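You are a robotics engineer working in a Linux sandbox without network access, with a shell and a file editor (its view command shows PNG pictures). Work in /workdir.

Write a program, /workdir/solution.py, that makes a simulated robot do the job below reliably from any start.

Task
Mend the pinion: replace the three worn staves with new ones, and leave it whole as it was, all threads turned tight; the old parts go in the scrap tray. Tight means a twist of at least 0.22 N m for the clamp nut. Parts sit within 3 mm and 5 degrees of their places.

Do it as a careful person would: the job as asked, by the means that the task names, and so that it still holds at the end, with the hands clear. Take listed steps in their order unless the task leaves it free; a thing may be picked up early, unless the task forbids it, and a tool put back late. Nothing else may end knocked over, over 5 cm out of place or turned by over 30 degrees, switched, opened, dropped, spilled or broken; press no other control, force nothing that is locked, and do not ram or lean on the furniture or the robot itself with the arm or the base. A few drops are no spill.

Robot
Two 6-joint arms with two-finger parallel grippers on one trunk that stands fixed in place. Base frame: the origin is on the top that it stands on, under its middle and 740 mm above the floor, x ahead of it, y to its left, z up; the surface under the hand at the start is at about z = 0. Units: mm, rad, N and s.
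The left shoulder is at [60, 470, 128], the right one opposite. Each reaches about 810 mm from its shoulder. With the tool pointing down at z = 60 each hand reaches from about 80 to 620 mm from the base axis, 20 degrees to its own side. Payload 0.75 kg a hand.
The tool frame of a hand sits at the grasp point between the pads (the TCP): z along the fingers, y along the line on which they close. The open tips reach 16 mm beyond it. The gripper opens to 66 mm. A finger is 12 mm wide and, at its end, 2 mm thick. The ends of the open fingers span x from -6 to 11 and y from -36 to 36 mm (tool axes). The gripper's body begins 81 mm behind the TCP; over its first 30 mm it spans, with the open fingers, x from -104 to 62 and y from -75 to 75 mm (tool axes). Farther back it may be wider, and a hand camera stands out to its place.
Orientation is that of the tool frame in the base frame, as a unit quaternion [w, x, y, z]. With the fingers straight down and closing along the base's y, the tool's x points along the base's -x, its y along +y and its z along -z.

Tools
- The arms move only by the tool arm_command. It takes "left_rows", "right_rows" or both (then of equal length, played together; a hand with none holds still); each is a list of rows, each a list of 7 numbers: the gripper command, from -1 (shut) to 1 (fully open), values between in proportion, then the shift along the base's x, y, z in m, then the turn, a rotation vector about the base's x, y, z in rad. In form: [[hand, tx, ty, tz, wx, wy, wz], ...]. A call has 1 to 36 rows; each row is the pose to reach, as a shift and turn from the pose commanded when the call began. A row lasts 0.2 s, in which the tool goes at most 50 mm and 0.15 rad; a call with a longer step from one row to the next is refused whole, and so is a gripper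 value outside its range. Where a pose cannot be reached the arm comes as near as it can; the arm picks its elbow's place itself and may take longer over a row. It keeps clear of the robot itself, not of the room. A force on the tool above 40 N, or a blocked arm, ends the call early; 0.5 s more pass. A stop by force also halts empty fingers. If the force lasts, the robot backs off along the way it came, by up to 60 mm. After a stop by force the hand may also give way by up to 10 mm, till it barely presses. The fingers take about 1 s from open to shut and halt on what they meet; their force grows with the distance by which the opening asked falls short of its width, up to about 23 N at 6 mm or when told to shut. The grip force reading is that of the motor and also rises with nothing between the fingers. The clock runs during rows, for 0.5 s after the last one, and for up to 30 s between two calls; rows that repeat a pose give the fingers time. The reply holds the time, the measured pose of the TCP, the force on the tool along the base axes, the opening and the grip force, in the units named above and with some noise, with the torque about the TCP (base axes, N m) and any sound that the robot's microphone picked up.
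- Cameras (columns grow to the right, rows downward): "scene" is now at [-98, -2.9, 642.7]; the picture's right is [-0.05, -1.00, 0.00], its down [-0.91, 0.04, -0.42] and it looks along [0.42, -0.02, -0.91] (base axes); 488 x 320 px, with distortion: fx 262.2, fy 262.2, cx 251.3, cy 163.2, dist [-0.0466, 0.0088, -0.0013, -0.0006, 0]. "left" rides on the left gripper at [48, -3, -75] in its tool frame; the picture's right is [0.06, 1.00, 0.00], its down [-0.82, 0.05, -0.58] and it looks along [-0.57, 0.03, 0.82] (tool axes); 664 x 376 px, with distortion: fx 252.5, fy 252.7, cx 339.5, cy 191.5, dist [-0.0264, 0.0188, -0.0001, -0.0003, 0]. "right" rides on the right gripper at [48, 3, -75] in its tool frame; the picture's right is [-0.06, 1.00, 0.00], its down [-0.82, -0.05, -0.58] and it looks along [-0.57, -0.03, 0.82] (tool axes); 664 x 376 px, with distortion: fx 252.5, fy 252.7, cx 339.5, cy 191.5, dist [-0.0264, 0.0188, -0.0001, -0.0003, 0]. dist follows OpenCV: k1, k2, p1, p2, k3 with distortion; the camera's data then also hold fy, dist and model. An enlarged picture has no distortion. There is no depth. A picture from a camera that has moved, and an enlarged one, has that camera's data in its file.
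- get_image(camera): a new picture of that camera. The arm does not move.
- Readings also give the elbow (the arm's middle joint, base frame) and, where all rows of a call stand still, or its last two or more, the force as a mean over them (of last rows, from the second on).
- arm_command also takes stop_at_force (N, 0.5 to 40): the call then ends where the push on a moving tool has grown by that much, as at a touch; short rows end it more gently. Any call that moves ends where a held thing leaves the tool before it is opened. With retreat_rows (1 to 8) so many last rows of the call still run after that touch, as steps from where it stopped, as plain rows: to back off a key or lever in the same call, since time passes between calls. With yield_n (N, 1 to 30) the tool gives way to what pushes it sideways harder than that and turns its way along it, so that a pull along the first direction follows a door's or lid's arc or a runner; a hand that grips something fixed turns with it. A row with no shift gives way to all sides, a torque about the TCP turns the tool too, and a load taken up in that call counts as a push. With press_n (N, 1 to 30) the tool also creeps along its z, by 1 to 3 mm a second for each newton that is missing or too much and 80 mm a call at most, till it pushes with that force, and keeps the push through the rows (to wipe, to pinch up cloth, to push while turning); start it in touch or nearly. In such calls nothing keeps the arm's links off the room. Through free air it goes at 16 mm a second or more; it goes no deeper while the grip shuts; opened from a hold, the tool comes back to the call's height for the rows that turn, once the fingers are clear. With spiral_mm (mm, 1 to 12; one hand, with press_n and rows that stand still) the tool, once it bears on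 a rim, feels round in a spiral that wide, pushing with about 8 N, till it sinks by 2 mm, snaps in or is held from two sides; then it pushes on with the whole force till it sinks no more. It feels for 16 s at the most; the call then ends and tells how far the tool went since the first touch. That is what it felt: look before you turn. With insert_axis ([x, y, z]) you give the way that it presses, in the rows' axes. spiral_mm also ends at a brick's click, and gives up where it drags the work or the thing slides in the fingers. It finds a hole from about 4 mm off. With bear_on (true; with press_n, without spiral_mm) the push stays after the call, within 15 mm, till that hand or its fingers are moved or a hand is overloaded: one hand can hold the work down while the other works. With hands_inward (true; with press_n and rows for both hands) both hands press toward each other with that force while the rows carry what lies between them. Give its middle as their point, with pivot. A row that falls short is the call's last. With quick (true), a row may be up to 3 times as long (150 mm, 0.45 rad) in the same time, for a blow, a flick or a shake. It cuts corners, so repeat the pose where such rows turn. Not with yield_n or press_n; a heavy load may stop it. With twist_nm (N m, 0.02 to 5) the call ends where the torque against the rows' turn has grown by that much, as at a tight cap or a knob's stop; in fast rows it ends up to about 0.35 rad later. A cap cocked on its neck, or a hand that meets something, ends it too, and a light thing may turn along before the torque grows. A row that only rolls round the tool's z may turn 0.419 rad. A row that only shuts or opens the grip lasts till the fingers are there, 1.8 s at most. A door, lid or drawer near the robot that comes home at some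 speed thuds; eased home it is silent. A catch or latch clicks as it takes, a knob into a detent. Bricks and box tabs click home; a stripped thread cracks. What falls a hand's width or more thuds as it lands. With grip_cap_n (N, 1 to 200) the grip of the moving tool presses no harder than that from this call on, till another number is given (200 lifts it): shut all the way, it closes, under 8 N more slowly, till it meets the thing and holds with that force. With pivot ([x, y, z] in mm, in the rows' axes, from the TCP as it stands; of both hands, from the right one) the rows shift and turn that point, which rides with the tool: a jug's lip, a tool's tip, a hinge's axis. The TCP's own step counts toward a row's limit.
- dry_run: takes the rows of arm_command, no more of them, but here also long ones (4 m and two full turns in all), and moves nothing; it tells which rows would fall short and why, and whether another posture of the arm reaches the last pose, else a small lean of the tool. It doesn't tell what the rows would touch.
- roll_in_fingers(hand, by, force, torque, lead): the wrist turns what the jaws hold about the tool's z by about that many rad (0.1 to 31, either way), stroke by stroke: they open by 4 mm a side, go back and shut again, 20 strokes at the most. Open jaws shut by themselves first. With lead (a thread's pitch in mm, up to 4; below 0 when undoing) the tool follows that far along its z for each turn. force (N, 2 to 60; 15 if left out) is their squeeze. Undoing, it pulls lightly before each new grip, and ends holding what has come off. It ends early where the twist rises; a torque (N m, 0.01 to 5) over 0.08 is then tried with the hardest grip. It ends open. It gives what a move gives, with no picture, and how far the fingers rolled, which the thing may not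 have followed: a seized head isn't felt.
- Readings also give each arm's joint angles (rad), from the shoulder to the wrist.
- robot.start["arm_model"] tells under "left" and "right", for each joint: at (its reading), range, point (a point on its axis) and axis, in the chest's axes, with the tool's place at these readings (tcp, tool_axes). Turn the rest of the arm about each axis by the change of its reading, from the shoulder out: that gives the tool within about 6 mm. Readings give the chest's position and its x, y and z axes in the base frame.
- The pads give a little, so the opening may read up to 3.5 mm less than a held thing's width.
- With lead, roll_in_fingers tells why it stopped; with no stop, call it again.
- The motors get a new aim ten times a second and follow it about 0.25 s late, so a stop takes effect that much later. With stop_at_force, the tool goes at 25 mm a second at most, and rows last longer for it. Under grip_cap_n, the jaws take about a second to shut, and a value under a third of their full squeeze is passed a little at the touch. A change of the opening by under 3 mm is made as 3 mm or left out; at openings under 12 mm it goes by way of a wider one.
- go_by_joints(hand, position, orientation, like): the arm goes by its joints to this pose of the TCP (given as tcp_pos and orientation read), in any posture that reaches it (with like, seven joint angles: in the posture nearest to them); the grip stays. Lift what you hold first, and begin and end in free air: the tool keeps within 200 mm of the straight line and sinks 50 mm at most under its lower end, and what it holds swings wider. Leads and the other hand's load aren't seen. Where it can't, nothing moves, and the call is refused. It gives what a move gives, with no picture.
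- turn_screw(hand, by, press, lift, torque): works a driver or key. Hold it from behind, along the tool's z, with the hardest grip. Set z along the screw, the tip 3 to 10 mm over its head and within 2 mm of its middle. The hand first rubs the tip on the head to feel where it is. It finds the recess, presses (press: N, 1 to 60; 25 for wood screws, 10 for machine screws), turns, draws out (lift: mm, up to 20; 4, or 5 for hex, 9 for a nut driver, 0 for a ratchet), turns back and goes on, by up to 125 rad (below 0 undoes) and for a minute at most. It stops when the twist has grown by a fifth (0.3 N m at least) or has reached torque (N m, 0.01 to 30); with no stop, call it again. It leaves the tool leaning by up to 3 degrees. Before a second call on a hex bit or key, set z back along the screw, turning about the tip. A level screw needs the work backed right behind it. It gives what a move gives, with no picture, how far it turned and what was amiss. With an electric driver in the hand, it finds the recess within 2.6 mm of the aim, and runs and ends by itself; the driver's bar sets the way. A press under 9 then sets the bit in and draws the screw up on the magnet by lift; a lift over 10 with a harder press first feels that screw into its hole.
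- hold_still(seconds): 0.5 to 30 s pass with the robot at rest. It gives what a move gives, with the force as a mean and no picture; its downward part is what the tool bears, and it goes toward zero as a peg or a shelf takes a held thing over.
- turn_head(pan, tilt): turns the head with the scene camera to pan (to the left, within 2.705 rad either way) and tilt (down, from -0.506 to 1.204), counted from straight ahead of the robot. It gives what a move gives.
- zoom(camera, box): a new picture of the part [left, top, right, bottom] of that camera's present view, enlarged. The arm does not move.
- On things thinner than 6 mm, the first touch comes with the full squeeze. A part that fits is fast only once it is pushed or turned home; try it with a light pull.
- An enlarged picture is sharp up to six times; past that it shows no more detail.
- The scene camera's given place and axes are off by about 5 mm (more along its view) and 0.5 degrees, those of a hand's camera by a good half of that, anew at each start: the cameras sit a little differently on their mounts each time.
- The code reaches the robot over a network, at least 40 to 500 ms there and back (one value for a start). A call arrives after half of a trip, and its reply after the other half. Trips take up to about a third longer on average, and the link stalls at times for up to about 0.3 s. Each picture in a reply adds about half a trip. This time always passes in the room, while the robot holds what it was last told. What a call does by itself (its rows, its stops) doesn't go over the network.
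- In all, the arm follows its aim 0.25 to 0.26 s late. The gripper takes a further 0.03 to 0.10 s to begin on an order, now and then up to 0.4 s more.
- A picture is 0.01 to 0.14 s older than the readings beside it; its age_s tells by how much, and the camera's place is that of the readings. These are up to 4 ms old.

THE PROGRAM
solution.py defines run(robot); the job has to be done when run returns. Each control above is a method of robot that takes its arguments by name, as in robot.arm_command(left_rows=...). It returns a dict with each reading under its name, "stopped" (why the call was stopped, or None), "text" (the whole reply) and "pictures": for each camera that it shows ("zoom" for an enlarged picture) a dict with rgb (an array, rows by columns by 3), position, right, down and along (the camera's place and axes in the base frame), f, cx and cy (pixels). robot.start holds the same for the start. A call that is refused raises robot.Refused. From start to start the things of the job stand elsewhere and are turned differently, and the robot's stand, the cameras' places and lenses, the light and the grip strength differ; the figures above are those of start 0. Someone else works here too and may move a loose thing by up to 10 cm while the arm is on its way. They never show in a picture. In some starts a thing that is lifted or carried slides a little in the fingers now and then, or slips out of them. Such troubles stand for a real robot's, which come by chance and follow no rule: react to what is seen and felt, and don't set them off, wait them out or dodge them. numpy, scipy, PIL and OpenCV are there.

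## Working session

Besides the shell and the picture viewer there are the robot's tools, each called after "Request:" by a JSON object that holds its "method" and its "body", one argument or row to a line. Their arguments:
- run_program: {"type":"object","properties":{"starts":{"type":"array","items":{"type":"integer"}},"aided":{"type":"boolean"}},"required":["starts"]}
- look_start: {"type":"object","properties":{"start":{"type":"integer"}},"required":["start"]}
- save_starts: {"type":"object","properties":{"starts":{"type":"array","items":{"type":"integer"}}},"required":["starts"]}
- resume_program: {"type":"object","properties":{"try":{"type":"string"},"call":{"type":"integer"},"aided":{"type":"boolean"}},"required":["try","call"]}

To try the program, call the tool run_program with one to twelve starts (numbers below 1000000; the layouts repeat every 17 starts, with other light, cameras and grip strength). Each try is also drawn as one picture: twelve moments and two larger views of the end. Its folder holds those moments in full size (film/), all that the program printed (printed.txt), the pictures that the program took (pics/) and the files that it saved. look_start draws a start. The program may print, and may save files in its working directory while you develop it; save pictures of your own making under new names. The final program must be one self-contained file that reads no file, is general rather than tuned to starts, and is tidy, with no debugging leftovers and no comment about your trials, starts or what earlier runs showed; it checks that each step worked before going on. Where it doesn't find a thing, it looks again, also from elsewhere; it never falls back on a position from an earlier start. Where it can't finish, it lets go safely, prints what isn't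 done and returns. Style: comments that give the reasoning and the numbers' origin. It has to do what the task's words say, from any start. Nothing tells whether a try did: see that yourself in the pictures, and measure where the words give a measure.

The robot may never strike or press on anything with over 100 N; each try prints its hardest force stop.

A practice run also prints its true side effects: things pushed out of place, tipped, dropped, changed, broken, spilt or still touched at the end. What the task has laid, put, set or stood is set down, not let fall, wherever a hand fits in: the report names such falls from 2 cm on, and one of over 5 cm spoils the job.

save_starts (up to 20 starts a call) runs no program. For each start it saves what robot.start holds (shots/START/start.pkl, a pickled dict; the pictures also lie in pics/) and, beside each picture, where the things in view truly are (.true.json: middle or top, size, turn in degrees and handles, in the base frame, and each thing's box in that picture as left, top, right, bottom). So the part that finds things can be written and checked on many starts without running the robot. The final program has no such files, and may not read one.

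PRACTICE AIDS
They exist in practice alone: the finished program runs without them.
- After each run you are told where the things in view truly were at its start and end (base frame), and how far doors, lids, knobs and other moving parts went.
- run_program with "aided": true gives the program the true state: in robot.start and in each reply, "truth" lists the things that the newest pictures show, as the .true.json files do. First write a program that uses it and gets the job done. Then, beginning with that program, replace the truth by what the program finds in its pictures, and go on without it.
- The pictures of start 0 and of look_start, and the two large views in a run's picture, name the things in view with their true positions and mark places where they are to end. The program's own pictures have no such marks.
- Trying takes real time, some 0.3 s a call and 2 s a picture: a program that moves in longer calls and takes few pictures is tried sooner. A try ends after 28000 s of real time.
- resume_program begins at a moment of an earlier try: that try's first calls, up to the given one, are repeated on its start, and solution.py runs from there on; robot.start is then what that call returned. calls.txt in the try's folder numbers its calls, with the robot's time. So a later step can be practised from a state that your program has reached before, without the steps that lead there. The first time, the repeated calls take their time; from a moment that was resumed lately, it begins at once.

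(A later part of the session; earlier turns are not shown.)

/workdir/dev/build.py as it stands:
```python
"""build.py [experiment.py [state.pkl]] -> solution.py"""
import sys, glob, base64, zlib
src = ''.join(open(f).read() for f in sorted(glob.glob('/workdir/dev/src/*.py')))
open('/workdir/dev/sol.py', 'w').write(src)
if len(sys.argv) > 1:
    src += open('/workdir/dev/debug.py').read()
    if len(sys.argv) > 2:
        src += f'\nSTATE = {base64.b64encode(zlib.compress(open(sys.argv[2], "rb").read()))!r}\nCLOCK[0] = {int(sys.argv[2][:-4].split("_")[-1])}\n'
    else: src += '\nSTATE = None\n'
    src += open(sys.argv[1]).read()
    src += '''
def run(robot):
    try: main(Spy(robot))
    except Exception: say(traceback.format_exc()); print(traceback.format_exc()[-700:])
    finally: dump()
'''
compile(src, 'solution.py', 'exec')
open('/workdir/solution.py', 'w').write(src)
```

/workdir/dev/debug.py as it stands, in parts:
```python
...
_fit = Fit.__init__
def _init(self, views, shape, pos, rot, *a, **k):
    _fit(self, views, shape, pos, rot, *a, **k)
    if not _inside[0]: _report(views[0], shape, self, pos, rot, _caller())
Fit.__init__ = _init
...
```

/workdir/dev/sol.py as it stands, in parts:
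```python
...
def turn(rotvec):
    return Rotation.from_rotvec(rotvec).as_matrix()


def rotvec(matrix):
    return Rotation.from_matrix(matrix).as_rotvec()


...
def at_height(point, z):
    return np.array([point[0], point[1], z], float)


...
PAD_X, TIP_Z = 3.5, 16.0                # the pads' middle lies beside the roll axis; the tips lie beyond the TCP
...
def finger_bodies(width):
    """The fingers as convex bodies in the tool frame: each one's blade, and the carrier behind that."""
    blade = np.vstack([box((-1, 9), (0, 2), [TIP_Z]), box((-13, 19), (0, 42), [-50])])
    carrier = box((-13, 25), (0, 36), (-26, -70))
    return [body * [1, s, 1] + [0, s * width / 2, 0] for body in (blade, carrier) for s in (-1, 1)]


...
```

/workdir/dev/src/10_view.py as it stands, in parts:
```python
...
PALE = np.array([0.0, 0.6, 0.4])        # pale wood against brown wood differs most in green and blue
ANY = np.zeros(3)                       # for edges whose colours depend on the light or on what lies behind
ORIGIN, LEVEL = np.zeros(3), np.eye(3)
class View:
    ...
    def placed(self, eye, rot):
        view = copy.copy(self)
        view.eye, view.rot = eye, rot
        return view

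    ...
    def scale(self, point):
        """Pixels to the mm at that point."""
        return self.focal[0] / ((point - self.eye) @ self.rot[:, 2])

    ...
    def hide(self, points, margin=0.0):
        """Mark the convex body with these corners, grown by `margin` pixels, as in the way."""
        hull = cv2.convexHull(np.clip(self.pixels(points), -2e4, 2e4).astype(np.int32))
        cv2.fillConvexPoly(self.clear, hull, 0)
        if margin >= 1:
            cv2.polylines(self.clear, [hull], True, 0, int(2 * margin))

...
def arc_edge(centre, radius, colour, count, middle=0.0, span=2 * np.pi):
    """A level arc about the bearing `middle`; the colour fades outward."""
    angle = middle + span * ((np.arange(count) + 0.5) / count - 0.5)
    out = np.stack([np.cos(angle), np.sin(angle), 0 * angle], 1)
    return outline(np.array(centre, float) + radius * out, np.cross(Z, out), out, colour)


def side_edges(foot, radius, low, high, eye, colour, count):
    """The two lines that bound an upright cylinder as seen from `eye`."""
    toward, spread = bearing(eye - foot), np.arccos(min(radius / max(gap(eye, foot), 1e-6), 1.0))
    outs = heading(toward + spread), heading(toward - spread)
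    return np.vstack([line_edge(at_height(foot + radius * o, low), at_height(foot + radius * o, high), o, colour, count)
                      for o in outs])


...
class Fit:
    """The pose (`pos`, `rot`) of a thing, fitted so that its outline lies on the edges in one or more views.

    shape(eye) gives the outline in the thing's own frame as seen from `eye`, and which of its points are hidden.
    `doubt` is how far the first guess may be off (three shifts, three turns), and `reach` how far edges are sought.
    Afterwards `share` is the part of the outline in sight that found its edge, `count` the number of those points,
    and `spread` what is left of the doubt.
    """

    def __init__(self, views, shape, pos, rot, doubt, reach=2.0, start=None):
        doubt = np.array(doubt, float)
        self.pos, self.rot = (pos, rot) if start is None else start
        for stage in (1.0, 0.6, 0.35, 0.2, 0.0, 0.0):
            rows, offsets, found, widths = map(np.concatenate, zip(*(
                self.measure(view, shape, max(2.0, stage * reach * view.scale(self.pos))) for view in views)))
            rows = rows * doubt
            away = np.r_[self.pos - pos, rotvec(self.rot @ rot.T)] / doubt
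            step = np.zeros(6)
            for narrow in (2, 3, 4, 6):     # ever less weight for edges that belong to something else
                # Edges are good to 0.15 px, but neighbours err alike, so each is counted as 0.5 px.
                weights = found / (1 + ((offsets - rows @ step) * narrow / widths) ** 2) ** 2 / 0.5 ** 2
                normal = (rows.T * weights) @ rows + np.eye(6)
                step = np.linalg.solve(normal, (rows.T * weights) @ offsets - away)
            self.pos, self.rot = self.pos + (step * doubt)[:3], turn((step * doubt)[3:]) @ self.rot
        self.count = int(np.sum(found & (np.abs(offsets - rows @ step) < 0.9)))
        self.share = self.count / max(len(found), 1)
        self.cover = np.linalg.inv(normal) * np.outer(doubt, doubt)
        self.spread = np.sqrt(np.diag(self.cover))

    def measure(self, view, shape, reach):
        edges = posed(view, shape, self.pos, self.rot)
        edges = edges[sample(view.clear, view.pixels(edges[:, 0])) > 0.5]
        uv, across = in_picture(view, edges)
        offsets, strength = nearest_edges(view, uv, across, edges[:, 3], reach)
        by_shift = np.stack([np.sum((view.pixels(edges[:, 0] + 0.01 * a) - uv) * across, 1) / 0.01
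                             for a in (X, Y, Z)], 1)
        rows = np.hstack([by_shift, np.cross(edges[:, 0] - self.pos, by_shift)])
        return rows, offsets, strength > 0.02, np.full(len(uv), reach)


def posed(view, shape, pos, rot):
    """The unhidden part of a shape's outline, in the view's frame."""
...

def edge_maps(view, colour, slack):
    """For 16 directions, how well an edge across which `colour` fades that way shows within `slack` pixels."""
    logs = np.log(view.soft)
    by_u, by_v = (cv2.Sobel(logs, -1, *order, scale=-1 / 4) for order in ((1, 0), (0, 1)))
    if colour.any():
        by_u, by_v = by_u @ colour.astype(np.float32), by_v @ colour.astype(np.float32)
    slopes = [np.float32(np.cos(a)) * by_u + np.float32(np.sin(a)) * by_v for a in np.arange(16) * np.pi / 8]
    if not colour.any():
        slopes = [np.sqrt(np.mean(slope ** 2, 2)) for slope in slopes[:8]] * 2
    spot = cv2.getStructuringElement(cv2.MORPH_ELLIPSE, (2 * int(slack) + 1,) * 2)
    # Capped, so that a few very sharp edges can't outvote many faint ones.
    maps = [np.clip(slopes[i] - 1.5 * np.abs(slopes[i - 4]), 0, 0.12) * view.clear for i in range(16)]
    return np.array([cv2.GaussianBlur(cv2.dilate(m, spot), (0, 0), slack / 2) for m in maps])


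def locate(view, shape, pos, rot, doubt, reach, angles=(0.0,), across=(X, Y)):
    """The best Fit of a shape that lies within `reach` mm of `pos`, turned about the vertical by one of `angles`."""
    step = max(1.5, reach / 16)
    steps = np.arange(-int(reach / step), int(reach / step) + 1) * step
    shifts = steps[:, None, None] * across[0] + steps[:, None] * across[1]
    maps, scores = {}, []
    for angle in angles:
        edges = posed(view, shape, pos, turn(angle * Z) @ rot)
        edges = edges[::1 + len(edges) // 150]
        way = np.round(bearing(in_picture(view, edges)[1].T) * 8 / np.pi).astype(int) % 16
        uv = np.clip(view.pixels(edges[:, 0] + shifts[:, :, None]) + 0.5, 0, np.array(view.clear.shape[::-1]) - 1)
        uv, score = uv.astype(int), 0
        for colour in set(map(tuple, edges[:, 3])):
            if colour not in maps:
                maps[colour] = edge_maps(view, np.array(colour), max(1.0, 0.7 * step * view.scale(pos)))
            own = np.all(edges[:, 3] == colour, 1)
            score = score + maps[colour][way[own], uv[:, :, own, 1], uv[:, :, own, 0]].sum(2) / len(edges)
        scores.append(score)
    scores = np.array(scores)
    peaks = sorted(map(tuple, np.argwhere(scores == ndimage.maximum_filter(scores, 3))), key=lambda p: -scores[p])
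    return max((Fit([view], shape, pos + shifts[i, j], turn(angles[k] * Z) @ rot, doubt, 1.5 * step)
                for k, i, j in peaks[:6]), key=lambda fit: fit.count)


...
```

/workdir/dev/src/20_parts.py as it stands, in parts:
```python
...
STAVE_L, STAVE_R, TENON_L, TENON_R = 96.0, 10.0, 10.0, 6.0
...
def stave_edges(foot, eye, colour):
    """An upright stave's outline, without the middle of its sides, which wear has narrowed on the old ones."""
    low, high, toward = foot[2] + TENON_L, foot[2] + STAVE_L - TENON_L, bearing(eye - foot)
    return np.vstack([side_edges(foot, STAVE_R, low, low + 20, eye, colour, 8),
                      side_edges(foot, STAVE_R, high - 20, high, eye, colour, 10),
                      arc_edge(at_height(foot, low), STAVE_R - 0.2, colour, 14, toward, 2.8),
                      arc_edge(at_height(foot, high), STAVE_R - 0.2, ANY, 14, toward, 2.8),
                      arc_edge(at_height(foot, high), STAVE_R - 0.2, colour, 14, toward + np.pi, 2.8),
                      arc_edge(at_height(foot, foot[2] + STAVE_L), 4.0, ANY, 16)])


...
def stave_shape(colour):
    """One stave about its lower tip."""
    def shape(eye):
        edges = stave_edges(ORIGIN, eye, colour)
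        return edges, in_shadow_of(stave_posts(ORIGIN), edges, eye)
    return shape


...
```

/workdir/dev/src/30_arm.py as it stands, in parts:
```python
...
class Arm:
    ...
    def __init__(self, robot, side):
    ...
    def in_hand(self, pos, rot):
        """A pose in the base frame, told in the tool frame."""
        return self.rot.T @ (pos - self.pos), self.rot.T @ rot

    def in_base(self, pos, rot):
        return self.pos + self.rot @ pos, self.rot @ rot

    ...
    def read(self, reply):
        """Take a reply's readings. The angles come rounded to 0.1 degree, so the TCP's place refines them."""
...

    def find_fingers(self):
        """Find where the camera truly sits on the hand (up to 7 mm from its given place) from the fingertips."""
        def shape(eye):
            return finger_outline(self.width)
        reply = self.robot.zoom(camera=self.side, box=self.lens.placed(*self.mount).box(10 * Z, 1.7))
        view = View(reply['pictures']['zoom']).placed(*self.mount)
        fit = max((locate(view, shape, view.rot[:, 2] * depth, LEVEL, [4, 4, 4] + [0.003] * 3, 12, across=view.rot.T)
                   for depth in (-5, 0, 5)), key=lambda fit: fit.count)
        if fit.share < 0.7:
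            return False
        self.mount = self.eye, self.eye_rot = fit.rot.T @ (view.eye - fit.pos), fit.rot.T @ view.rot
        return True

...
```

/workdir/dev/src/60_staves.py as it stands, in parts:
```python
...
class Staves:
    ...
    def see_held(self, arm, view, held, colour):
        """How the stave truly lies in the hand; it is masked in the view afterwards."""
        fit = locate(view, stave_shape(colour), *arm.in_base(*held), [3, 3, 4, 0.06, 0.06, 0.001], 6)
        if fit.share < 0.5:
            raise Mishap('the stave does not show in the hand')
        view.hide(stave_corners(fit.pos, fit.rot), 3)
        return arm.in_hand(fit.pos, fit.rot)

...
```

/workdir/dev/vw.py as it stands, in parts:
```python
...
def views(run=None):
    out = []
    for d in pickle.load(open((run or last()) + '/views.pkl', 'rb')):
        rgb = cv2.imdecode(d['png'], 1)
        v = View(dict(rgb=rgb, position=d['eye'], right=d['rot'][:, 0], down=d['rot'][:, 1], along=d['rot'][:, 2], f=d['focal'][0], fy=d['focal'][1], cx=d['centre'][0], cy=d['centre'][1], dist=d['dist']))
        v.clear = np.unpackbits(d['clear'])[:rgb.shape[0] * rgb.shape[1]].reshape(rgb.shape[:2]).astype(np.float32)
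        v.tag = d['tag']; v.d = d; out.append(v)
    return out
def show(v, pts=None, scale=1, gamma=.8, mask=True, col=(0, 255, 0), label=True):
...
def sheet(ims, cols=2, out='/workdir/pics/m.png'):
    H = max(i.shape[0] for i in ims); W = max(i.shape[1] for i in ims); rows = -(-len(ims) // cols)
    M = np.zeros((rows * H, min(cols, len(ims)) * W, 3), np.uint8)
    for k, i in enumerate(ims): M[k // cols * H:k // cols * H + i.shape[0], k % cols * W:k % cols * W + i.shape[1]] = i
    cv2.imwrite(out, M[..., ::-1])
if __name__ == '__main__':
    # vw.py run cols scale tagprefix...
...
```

```bash
cd /workdir; for n in 0 1 2 3; do grep LAG runs/021_start$n/say.txt | sed 's/\.//g; s/ \+/ /g; s/\[ /[/g' | cut -d' ' -f4-; done
```

```text
l (260, npfloat64(3300)) sag [1 -5 -12 1 0 0] +8 [-1 3 4 2 5 -1] +3 [1 7 6 6 6 -1] -10 [-3 -4 -6 -5 0 2] -8 [-4 -1 -5 -3 1 -0] +16 [2 5 5 7 5 3] -3 [-0 -4 -8 -7 3 5]
l (220, 0) sag [-0 -20 -18 -1 5 2] +8 [7 8 5 1 4 2] +3 [5 9 8 0 4 1] -10 [-4 -12 3 -1 -8 -3] -8 [-2 -5 13 -2 -8 -0] +16 [4 7 1 4 -2 -0] -3 [-3 -12 0 1 -5 -7]
r (260, npfloat64(-3300)) sag [-3 -5 -11 5 3 -2] +8 [9 8 9 -2 -1 4] +3 [4 7 8 4 2 -1] -10 [-2 -1 -5 -7 -5 -3] -8 [-6 -2 -7 -2 -3 -7] +16 [8 7 7 -0 -3 7] -3 [-6 -2 -6 -8 -6 -6]
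r (220, 0) sag [-1 -24 -10 2 2 -5] +8 [7 11 8 0 -2 5] +3 [8 3 -4 4 9 9] -10 [-4 -14 -3 -2 -2 -5] -8 [-2 -17 -10 -6 3 1] +16 [6 12 9 5 -2 10] -3 [-4 -7 9 -2 -11 -2]
l (260, npfloat64(3300)) sag [3 -8 -9 -1 -1 5] +8 [7 2 4 4 4 2] +3 [4 8 7 6 1 1] -10 [-6 -3 -9 -1 0 -4] -8 [-4 -5 -11 -5 1 -0] +16 [4 4 2 5 5 -0] -3 [-6 -11 -15 -2 0 -6]
l (220, 0) sag [61 -14 -22 14 -23 -23] +8 [-65 21 14 -11 20 19] +3 [-58 20 22 -8 19 28] -10 [-66 -3 8 -19 20 15] -8 [-77 0 16 -19 13 23] +16 [-56 15 10 -12 25 27] -3 [-76 -8 3 -16 24 21]
r (260, npfloat64(-3300)) sag [1 -8 -9 0 1 -0] +8 [-5 1 4 0 3 -6] +3 [4 2 6 2 -5 2] -10 [-7 -1 -5 -3 -3 -9] -8 [-10 -3 -7 -2 0 -12] +16 [1 7 5 -0 4 1] -3 [-4 -8 -9 -2 -0 -3]
r (220, 0) sag [2 -19 -7 1 1 4] +8 [2 10 -4 4 8 4] +3 [3 13 2 2 0 -1] -10 [-5 -7 -2 -3 -2 -5] -8 [-1 -6 2 -6 0 -2] +16 [-0 5 -16 3 10 -1] -3 [-5 -22 -30 -4 8 -9]
l (260, npfloat64(3300)) sag [-3 -4 -14 0 2 1] +8 [9 7 11 2 2 -1] +3 [6 9 11 3 2 -3] -10 [-0 -0 -4 -5 -2 -2] -8 [-3 -1 -5 -8 -4 -6] +16 [12 8 12 -0 -2 2] -3 [-4 -3 -7 -2 -4 -4]
l (220, 0) sag [-2 -20 -5 -3 1 1] +8 [9 11 -2 2 -3 2] +3 [9 11 -2 2 3 8] -10 [-3 -11 -12 -2 -1 -5] -8 [-1 -14 -17 -8 -0 -2] +16 [8 3 -20 -1 15 3] -3 [-5 -16 -20 2 1 -4]
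r (260, npfloat64(-3300)) sag [-2 -5 -13 -1 3 -4] +8 [8 2 8 4 0 6] +3 [8 5 10 3 -2 6] -10 [-6 -5 -7 1 -1 -7] -8 [-6 -0 -4 -1 -4 -7] +16 [6 5 9 2 0 9] -3 [-0 -4 -5 -2 -4 2]
r (220, 0) sag [-2 -14 -21 -0 2 -1] +8 [6 14 7 0 6 4] +3 [6 16 10 3 3 2] -10 [-2 1 15 -4 -10 -4] -8 [-4 -3 8 -3 3 -6] +16 [8 16 11 3 5 5] -3 [-4 -8 2 -1 -5 -9]
l (260, npfloat64(3300)) sag [-1 -7 -10 1 4 -2] +8 [2 7 9 5 -4 1] +3 [9 8 9 -0 -4 7] -10 [-6 -7 -9 -2 -8 -1] -8 [-3 -5 -8 -1 -8 2] +16 [10 4 4 1 -2 11] -3 [-1 -5 -6 -2 -9 6]
l (220, 0) sag [-2 -13 -24 -0 11 1] +8 [7 20 18 5 -10 5] +3 [9 14 12 0 -7 6] -10 [-5 -2 11 -2 -13 -4] -8 [-2 1 20 -3 -19 -2] +16 [10 19 15 3 -10 7] -3 [-3 -11 -9 -1 -3 -2]
r (260, npfloat64(-3300)) sag [1 -5 -9 4 -1 0] +8 [6 8 9 1 2 4] +3 [3 5 10 5 -1 1] -10 [-1 -3 -8 -10 -3 -1] -8 [-4 -1 -10 -5 -2 -5] +16 [4 9 12 2 -1 6] -3 [-2 -7 -11 -5 -2 -2]
r (220, 0) sag [1 -18 -9 2 -2 2] +8 [3 11 -1 3 -0 2] +3 [3 8 -7 1 12 2] -10 [-7 -14 -10 -4 6 -4] -8 [-6 -9 -5 -1 1 -6] +16 [3 15 7 5 -3 3] -3 [-5 -7 -7 -3 -1 -8]
```

```bash
cd /workdir; grep -h TEXT runs/021_start1/say.txt | head -3 | cut -c1-300; python3 - <<'E'
p='dev/src/10_view.py'; s=open(p).read()
s=s.replace('''        for stage in (1.0, 0.6, 0.35, 0.2, 0.0, 0.0):
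            rows, offsets, found, widths = map(np.concatenate, zip(*(
                self.measure(view, shape, max(2.0, stage * reach * view.scale(self.pos))) for view in views)))
            rows = rows * doubt
''','''        # Pixels within which an edge counts as met: the outlines are only true to some 0.3 mm.
        near = max(0.9, 0.3 * view.scale(self.pos))
        for stage in (1.0, 0.6, 0.35, 0.2, 0.0, 0.0):
            width = max(2 * near, stage * reach * view.scale(self.pos))
            rows, offsets, found = self.measure(view, shape, width)
            rows = rows * doubt
''')
s=s.replace("def __init__(self, views, shape, pos, rot, doubt, reach=2.0, start=None):","def __init__(self, view, shape, pos, rot, doubt, reach):")
s=s.replace("self.pos, self.rot = (pos, rot) if start is None else start","self.pos, self.rot = pos, rot")
s=s.replace("* narrow / widths)","* narrow / width)")
s=s.replace("(np.abs(offsets - rows @ step) < 0.9)))","(np.abs(offsets - rows @ step) < near)))")
s=s.replace('''        self.cover = np.linalg.inv(normal) * np.outer(doubt, doubt)
        self.spread = np.sqrt(np.diag(self.cover))
''','')
s=s.replace("return rows, offsets, strength > 0.02, np.full(len(uv), reach)","return rows, offsets, strength > 0.02")
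s=s.replace("lies on the edges in one or more views.","lies on the edges in a view.")
s=s.replace('''that found its edge, `count` the number of those points,
    and `spread` what is left of the doubt.''','''that found its edge, and `count` the number of its points.''')
s=s.replace('''def locate(view, shape, pos, rot, doubt, reach, angles=(0.0,), across=(X, Y)):
    """The best Fit of a shape that lies within `reach` mm of `pos`, turned about the vertical by one of `angles`."""''','''def locate(view, shape, pos, rot, doubt, reach, angles=(0.0,), axis=Z, across=(X, Y)):
    """The best Fit of a shape that lies up to `reach` mm `across` from `pos`, turned about `axis` by one of `angles`."""''')
s=s.replace("turn(angle * Z) @ rot)","turn(angle * axis) @ rot)").replace("Fit([view], shape, pos + shifts[i, j], turn(angles[k] * Z) @ rot","Fit(view, shape, pos + shifts[i, j], turn(angles[k] * axis) @ rot")
s=s.replace('''def edge_maps(''','''def about(shape, point):
    """The same shape, told about another of its points."""
    def moved(eye):
        edges, hidden = shape(eye + point)
        return edges - [point, ORIGIN, ORIGIN, ORIGIN], hidden
    return moved


def edge_maps(''')
open(p,'w').write(s)

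p='dev/src/20_parts.py'; s=open(p).read()
s=s.replace('''                      arc_edge(at_height(foot, low), STAVE_R - 0.2, colour, 14, toward, 2.8),
                      arc_edge(at_height(foot, high), STAVE_R - 0.2, ANY, 14, toward, 2.8),
                      arc_edge(at_height(foot, high), STAVE_R - 0.2, colour, 14, toward + np.pi, 2.8),
''','''                      arc_edge(at_height(foot, low + 0.3), STAVE_R - 0.1, colour, 14, toward, 2.8),
                      arc_edge(at_height(foot, high), STAVE_R - 0.4, ANY, 14, toward, 2.8),
                      arc_edge(at_height(foot, high - 0.3), STAVE_R - 0.2, colour, 14, toward + np.pi, 2.8),
                      arc_edge(at_height(foot, high), TENON_R, ANY, 10, toward, 2.8),
                      side_edges(foot, TENON_R, high, high + 7, eye, ANY, 4),
''')
open(p,'w').write(s)

p='dev/src/30_arm.py'; s=open(p).read()
s=s.replace('''    def find_fingers(self):''','''    def see_held(self, view, shape, held):
        """How a thing that was gripped in the pose `held` (tool frame) lies now, and the Fit's share.

        It can only have slid along the pads, or swivelled between them.
        """
        pads = np.array([PAD_X, 0.0, TIP_Z / 2])
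        point = held[1].T @ (pads - held[0])
        fit = locate(view.placed(self.eye, self.eye_rot), about(shape, point), pads, held[1], [2, 0.7, 3, 0.02, 0.04, 0.02],
                     12, np.arange(-8, 9) * 0.03, Y, (X, Z))
        return (fit.pos - fit.rot @ point, fit.rot), fit.share

    def find_fingers(self):''')
open(p,'w').write(s)
E
sed -i 's/Fit(\[view\]/Fit(view/' dev/src/60_staves.py
sed -i 's/def _init(self, views, shape/def _init(self, view, shape/; s/_fit(self, views, shape/_fit(self, view, shape/; s/_report(views\[0\]/_report(view/' dev/debug.py
python3 dev/build.py; cd dev; cat >> vw.py <<'E'
E
python3 - <<'E'
p='/workdir/dev/vw.py'; s=open(p).read()
s=s.replace("if __name__ == '__main__':", '''def load_state(path):
    import sol
    class U(pickle.Unpickler):
        def persistent_load(s, i): return None if i == 'robot' else getattr(sol, i[4:])
    return U(open(path, 'rb')).load()
if __name__ == '__main__':''')
open(p,'w').write(s)
E
cat > t5.py <<'E'
from vw import *
import time
V = {v.d['call']: v for v in views('/workdir/runs/020_start0')}
b, c, s = load_state('/workdir/runs/020_start0/state_out_265.pkl')
ims = []
def rep(tag, v, sh, f, p0, R0): print(tag, f.pos - p0, np.degrees(rotvec(f.rot @ R0.T)), f'{f.share:.2f} {f.count}'); ims.append(show(v, posed(v, sh, f.pos, f.rot), .6))
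for k, side, sh in ((280, 0, stave_shape(PALE)), (280, 0, stave_shape(ANY)), (210, 1, stave_shape(ANY)), (233, 1, stave_shape(ANY)), (255, 1, stave_shape(ANY)), (179, 0, bare_disc_shape)):
    v = V[k]; a = b.arms[side]; a.rot = v.rot @ a.eye_rot.T; a.pos = v.eye - a.rot @ a.eye
    v.clear[:] = 1
    for body in finger_bodies(18.4 if k > 180 else 41): v.hide(a.pos + body @ a.rot.T, v.focal[0] / 80)
    held = a.in_hand(*v.d['prior']); t = time.time()
    h, share = a.see_held(v, sh, held); print(k, h[0] - held[0], np.degrees(rotvec(h[1] @ held[1].T)), f'{share:.2f} {time.time() - t:.1f}s'); ims.append(show(v, posed(v, sh, *a.in_base(*h)), .6))
for k, col in ((199, ANY), (222, ANY), (245, ANY), (268, PALE), (271, PALE), (291, PALE), (293, PALE), (296, PALE), (268, ANY), (271, ANY), (296, ANY)):
    v = V[k]; p0, R0 = v.d['prior']; f = locate(v, stave_shape(col), p0, R0, [3, 3, 2, .01, .01, .001], 8); rep(f'{k}', v, stave_shape(col), f, p0, R0)
ims = ims[:12]
print('false')
for k, p0, sh, reach, ang in ((293, [284, 219, 6.], stave_shape(PALE), 25, [0]), (296, [284, 219, 6.], stave_shape(PALE), 25, [0]), (296, [284, 219, 6.], stave_shape(ANY), 25, [0]), (293, [230, 260, 6.], stave_shape(ANY), 25, [0]),
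    (293, [330, 200, 0.], nut_shape, 20, np.radians(np.arange(0, 180, 10))), (169, [192, 44, 152.], nut_shape, 20, np.radians(np.arange(0, 180, 10))), (194, [192, 44, 114.], bare_disc_shape, 25, np.radians(np.arange(0, 90, 5))),
    (293, [290, 260, 0.], bare_disc_shape, 25, np.radians(np.arange(0, 90, 5))), (210, [170, -184, 0.], tray_shape, 30, np.radians([55, 60, 65, 70, 75])), (210, [233 + 25, -184 + 55, 0.], tray_shape, 30, np.radians([55, 60, 65, 70, 75]))):
    v = V[k]; p0 = np.array(p0); f = locate(v, sh, p0, LEVEL, [3, 3, 2, .01, .01, .1], reach, ang); rep(f'{k}', v, sh, f, p0, LEVEL)
v = V[41]; f = locate(v, nut_shape, v.d['prior'][0], LEVEL, [3, 3, 2, .01, .01, .1], 20, np.radians(np.arange(0, 180, 10))); rep('nut true', v, nut_shape, f, v.d['prior'][0], LEVEL)
sheet(ims[:20], 4)
E
python3 t5.py
```

```text
280 [0.14 1.34 6.79] [-0.31 -0.71 -0.01] 0.85 0.4s
280 [0.14 1.35 6.81] [-0.32 -0.7  -0.02] 0.85 0.2s
210 [-0.48 -0.72  3.06] [0.41 1.1  0.05] 0.86 0.2s
233 [-0.25  2.53  1.75] [-0.48 -0.14  0.07] 0.84 0.2s
255 [-0.59 -0.39  4.61] [ 0.19  0.45 -0.02] 0.91 0.2s
179 [-0.02  1.29 -1.01] [-0.11 -0.01 -0.55] 0.59 0.2s
199 [-0.42  1.28  0.24] [ 0.16 -0.15  0.  ] 0.82 92
222 [-0.55  1.13 -0.15] [0.22 0.06 0.  ] 0.80 85
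245 [-0.68 -0.39 -0.28] [0.07 0.12 0.  ] 0.75 80
268 [ 2.17 -0.83  1.04] [ 0.16  0.34 -0.  ] 0.72 81
271 [ 0.86  1.01 -0.62] [0.15 0.36 0.  ] 0.73 77
291 [-0.1   1.03  1.66] [-0.03  0.05 -0.  ] 0.77 82
293 [ 0.32 -1.08  1.29] [ 0.01  0.34 -0.  ] 0.66 73
296 [ 1.37  1.14 -0.51] [ 0.16  0.14 -0.  ] 0.61 65
268 [ 2.21 -0.8   0.94] [ 0.19  0.34 -0.  ] 0.80 90
271 [ 0.86  1.02 -0.63] [0.16 0.36 0.  ] 0.77 82
296 [ 1.36  1.12 -0.54] [0.13 0.15 0.  ] 0.73 77
false
293 [-13.68 -15.93   0.42] [-0.01 -0.18 -0.02] 0.21 23
296 [-12.74  -5.75  -1.38] [-0.17 -0.43  0.26] 0.19 17
296 [-11.33  -1.76  -0.36] [-0.16  0.18  0.02] 0.18 19
293 [0.45 9.69 0.83] [-0.66 -0.29 -0.08] 0.38 42
293 [-17.76   8.54  -0.26] [ 0.16  0.12 81.8 ] 0.21 69
169 [-2.42  0.94 -1.72] [ -0.18   0.67 141.92] 0.35 119
194 [-11.3    1.14  -0.02] [-0.32  0.21 -1.06] 0.20 61
293 [-24.56   4.4    0.41] [-0.23  0.23 66.05] 0.16 49
210 [25.85  4.72  1.65] [ 0.12 -0.07 63.36] 0.46 51
210 [ -9.52 -24.25  -0.85] [ 0.07  0.02 62.92] 0.51 42
nut true [ 0.29  0.09 -0.77] [-0.51 -0.6  90.24] 0.73 231
```

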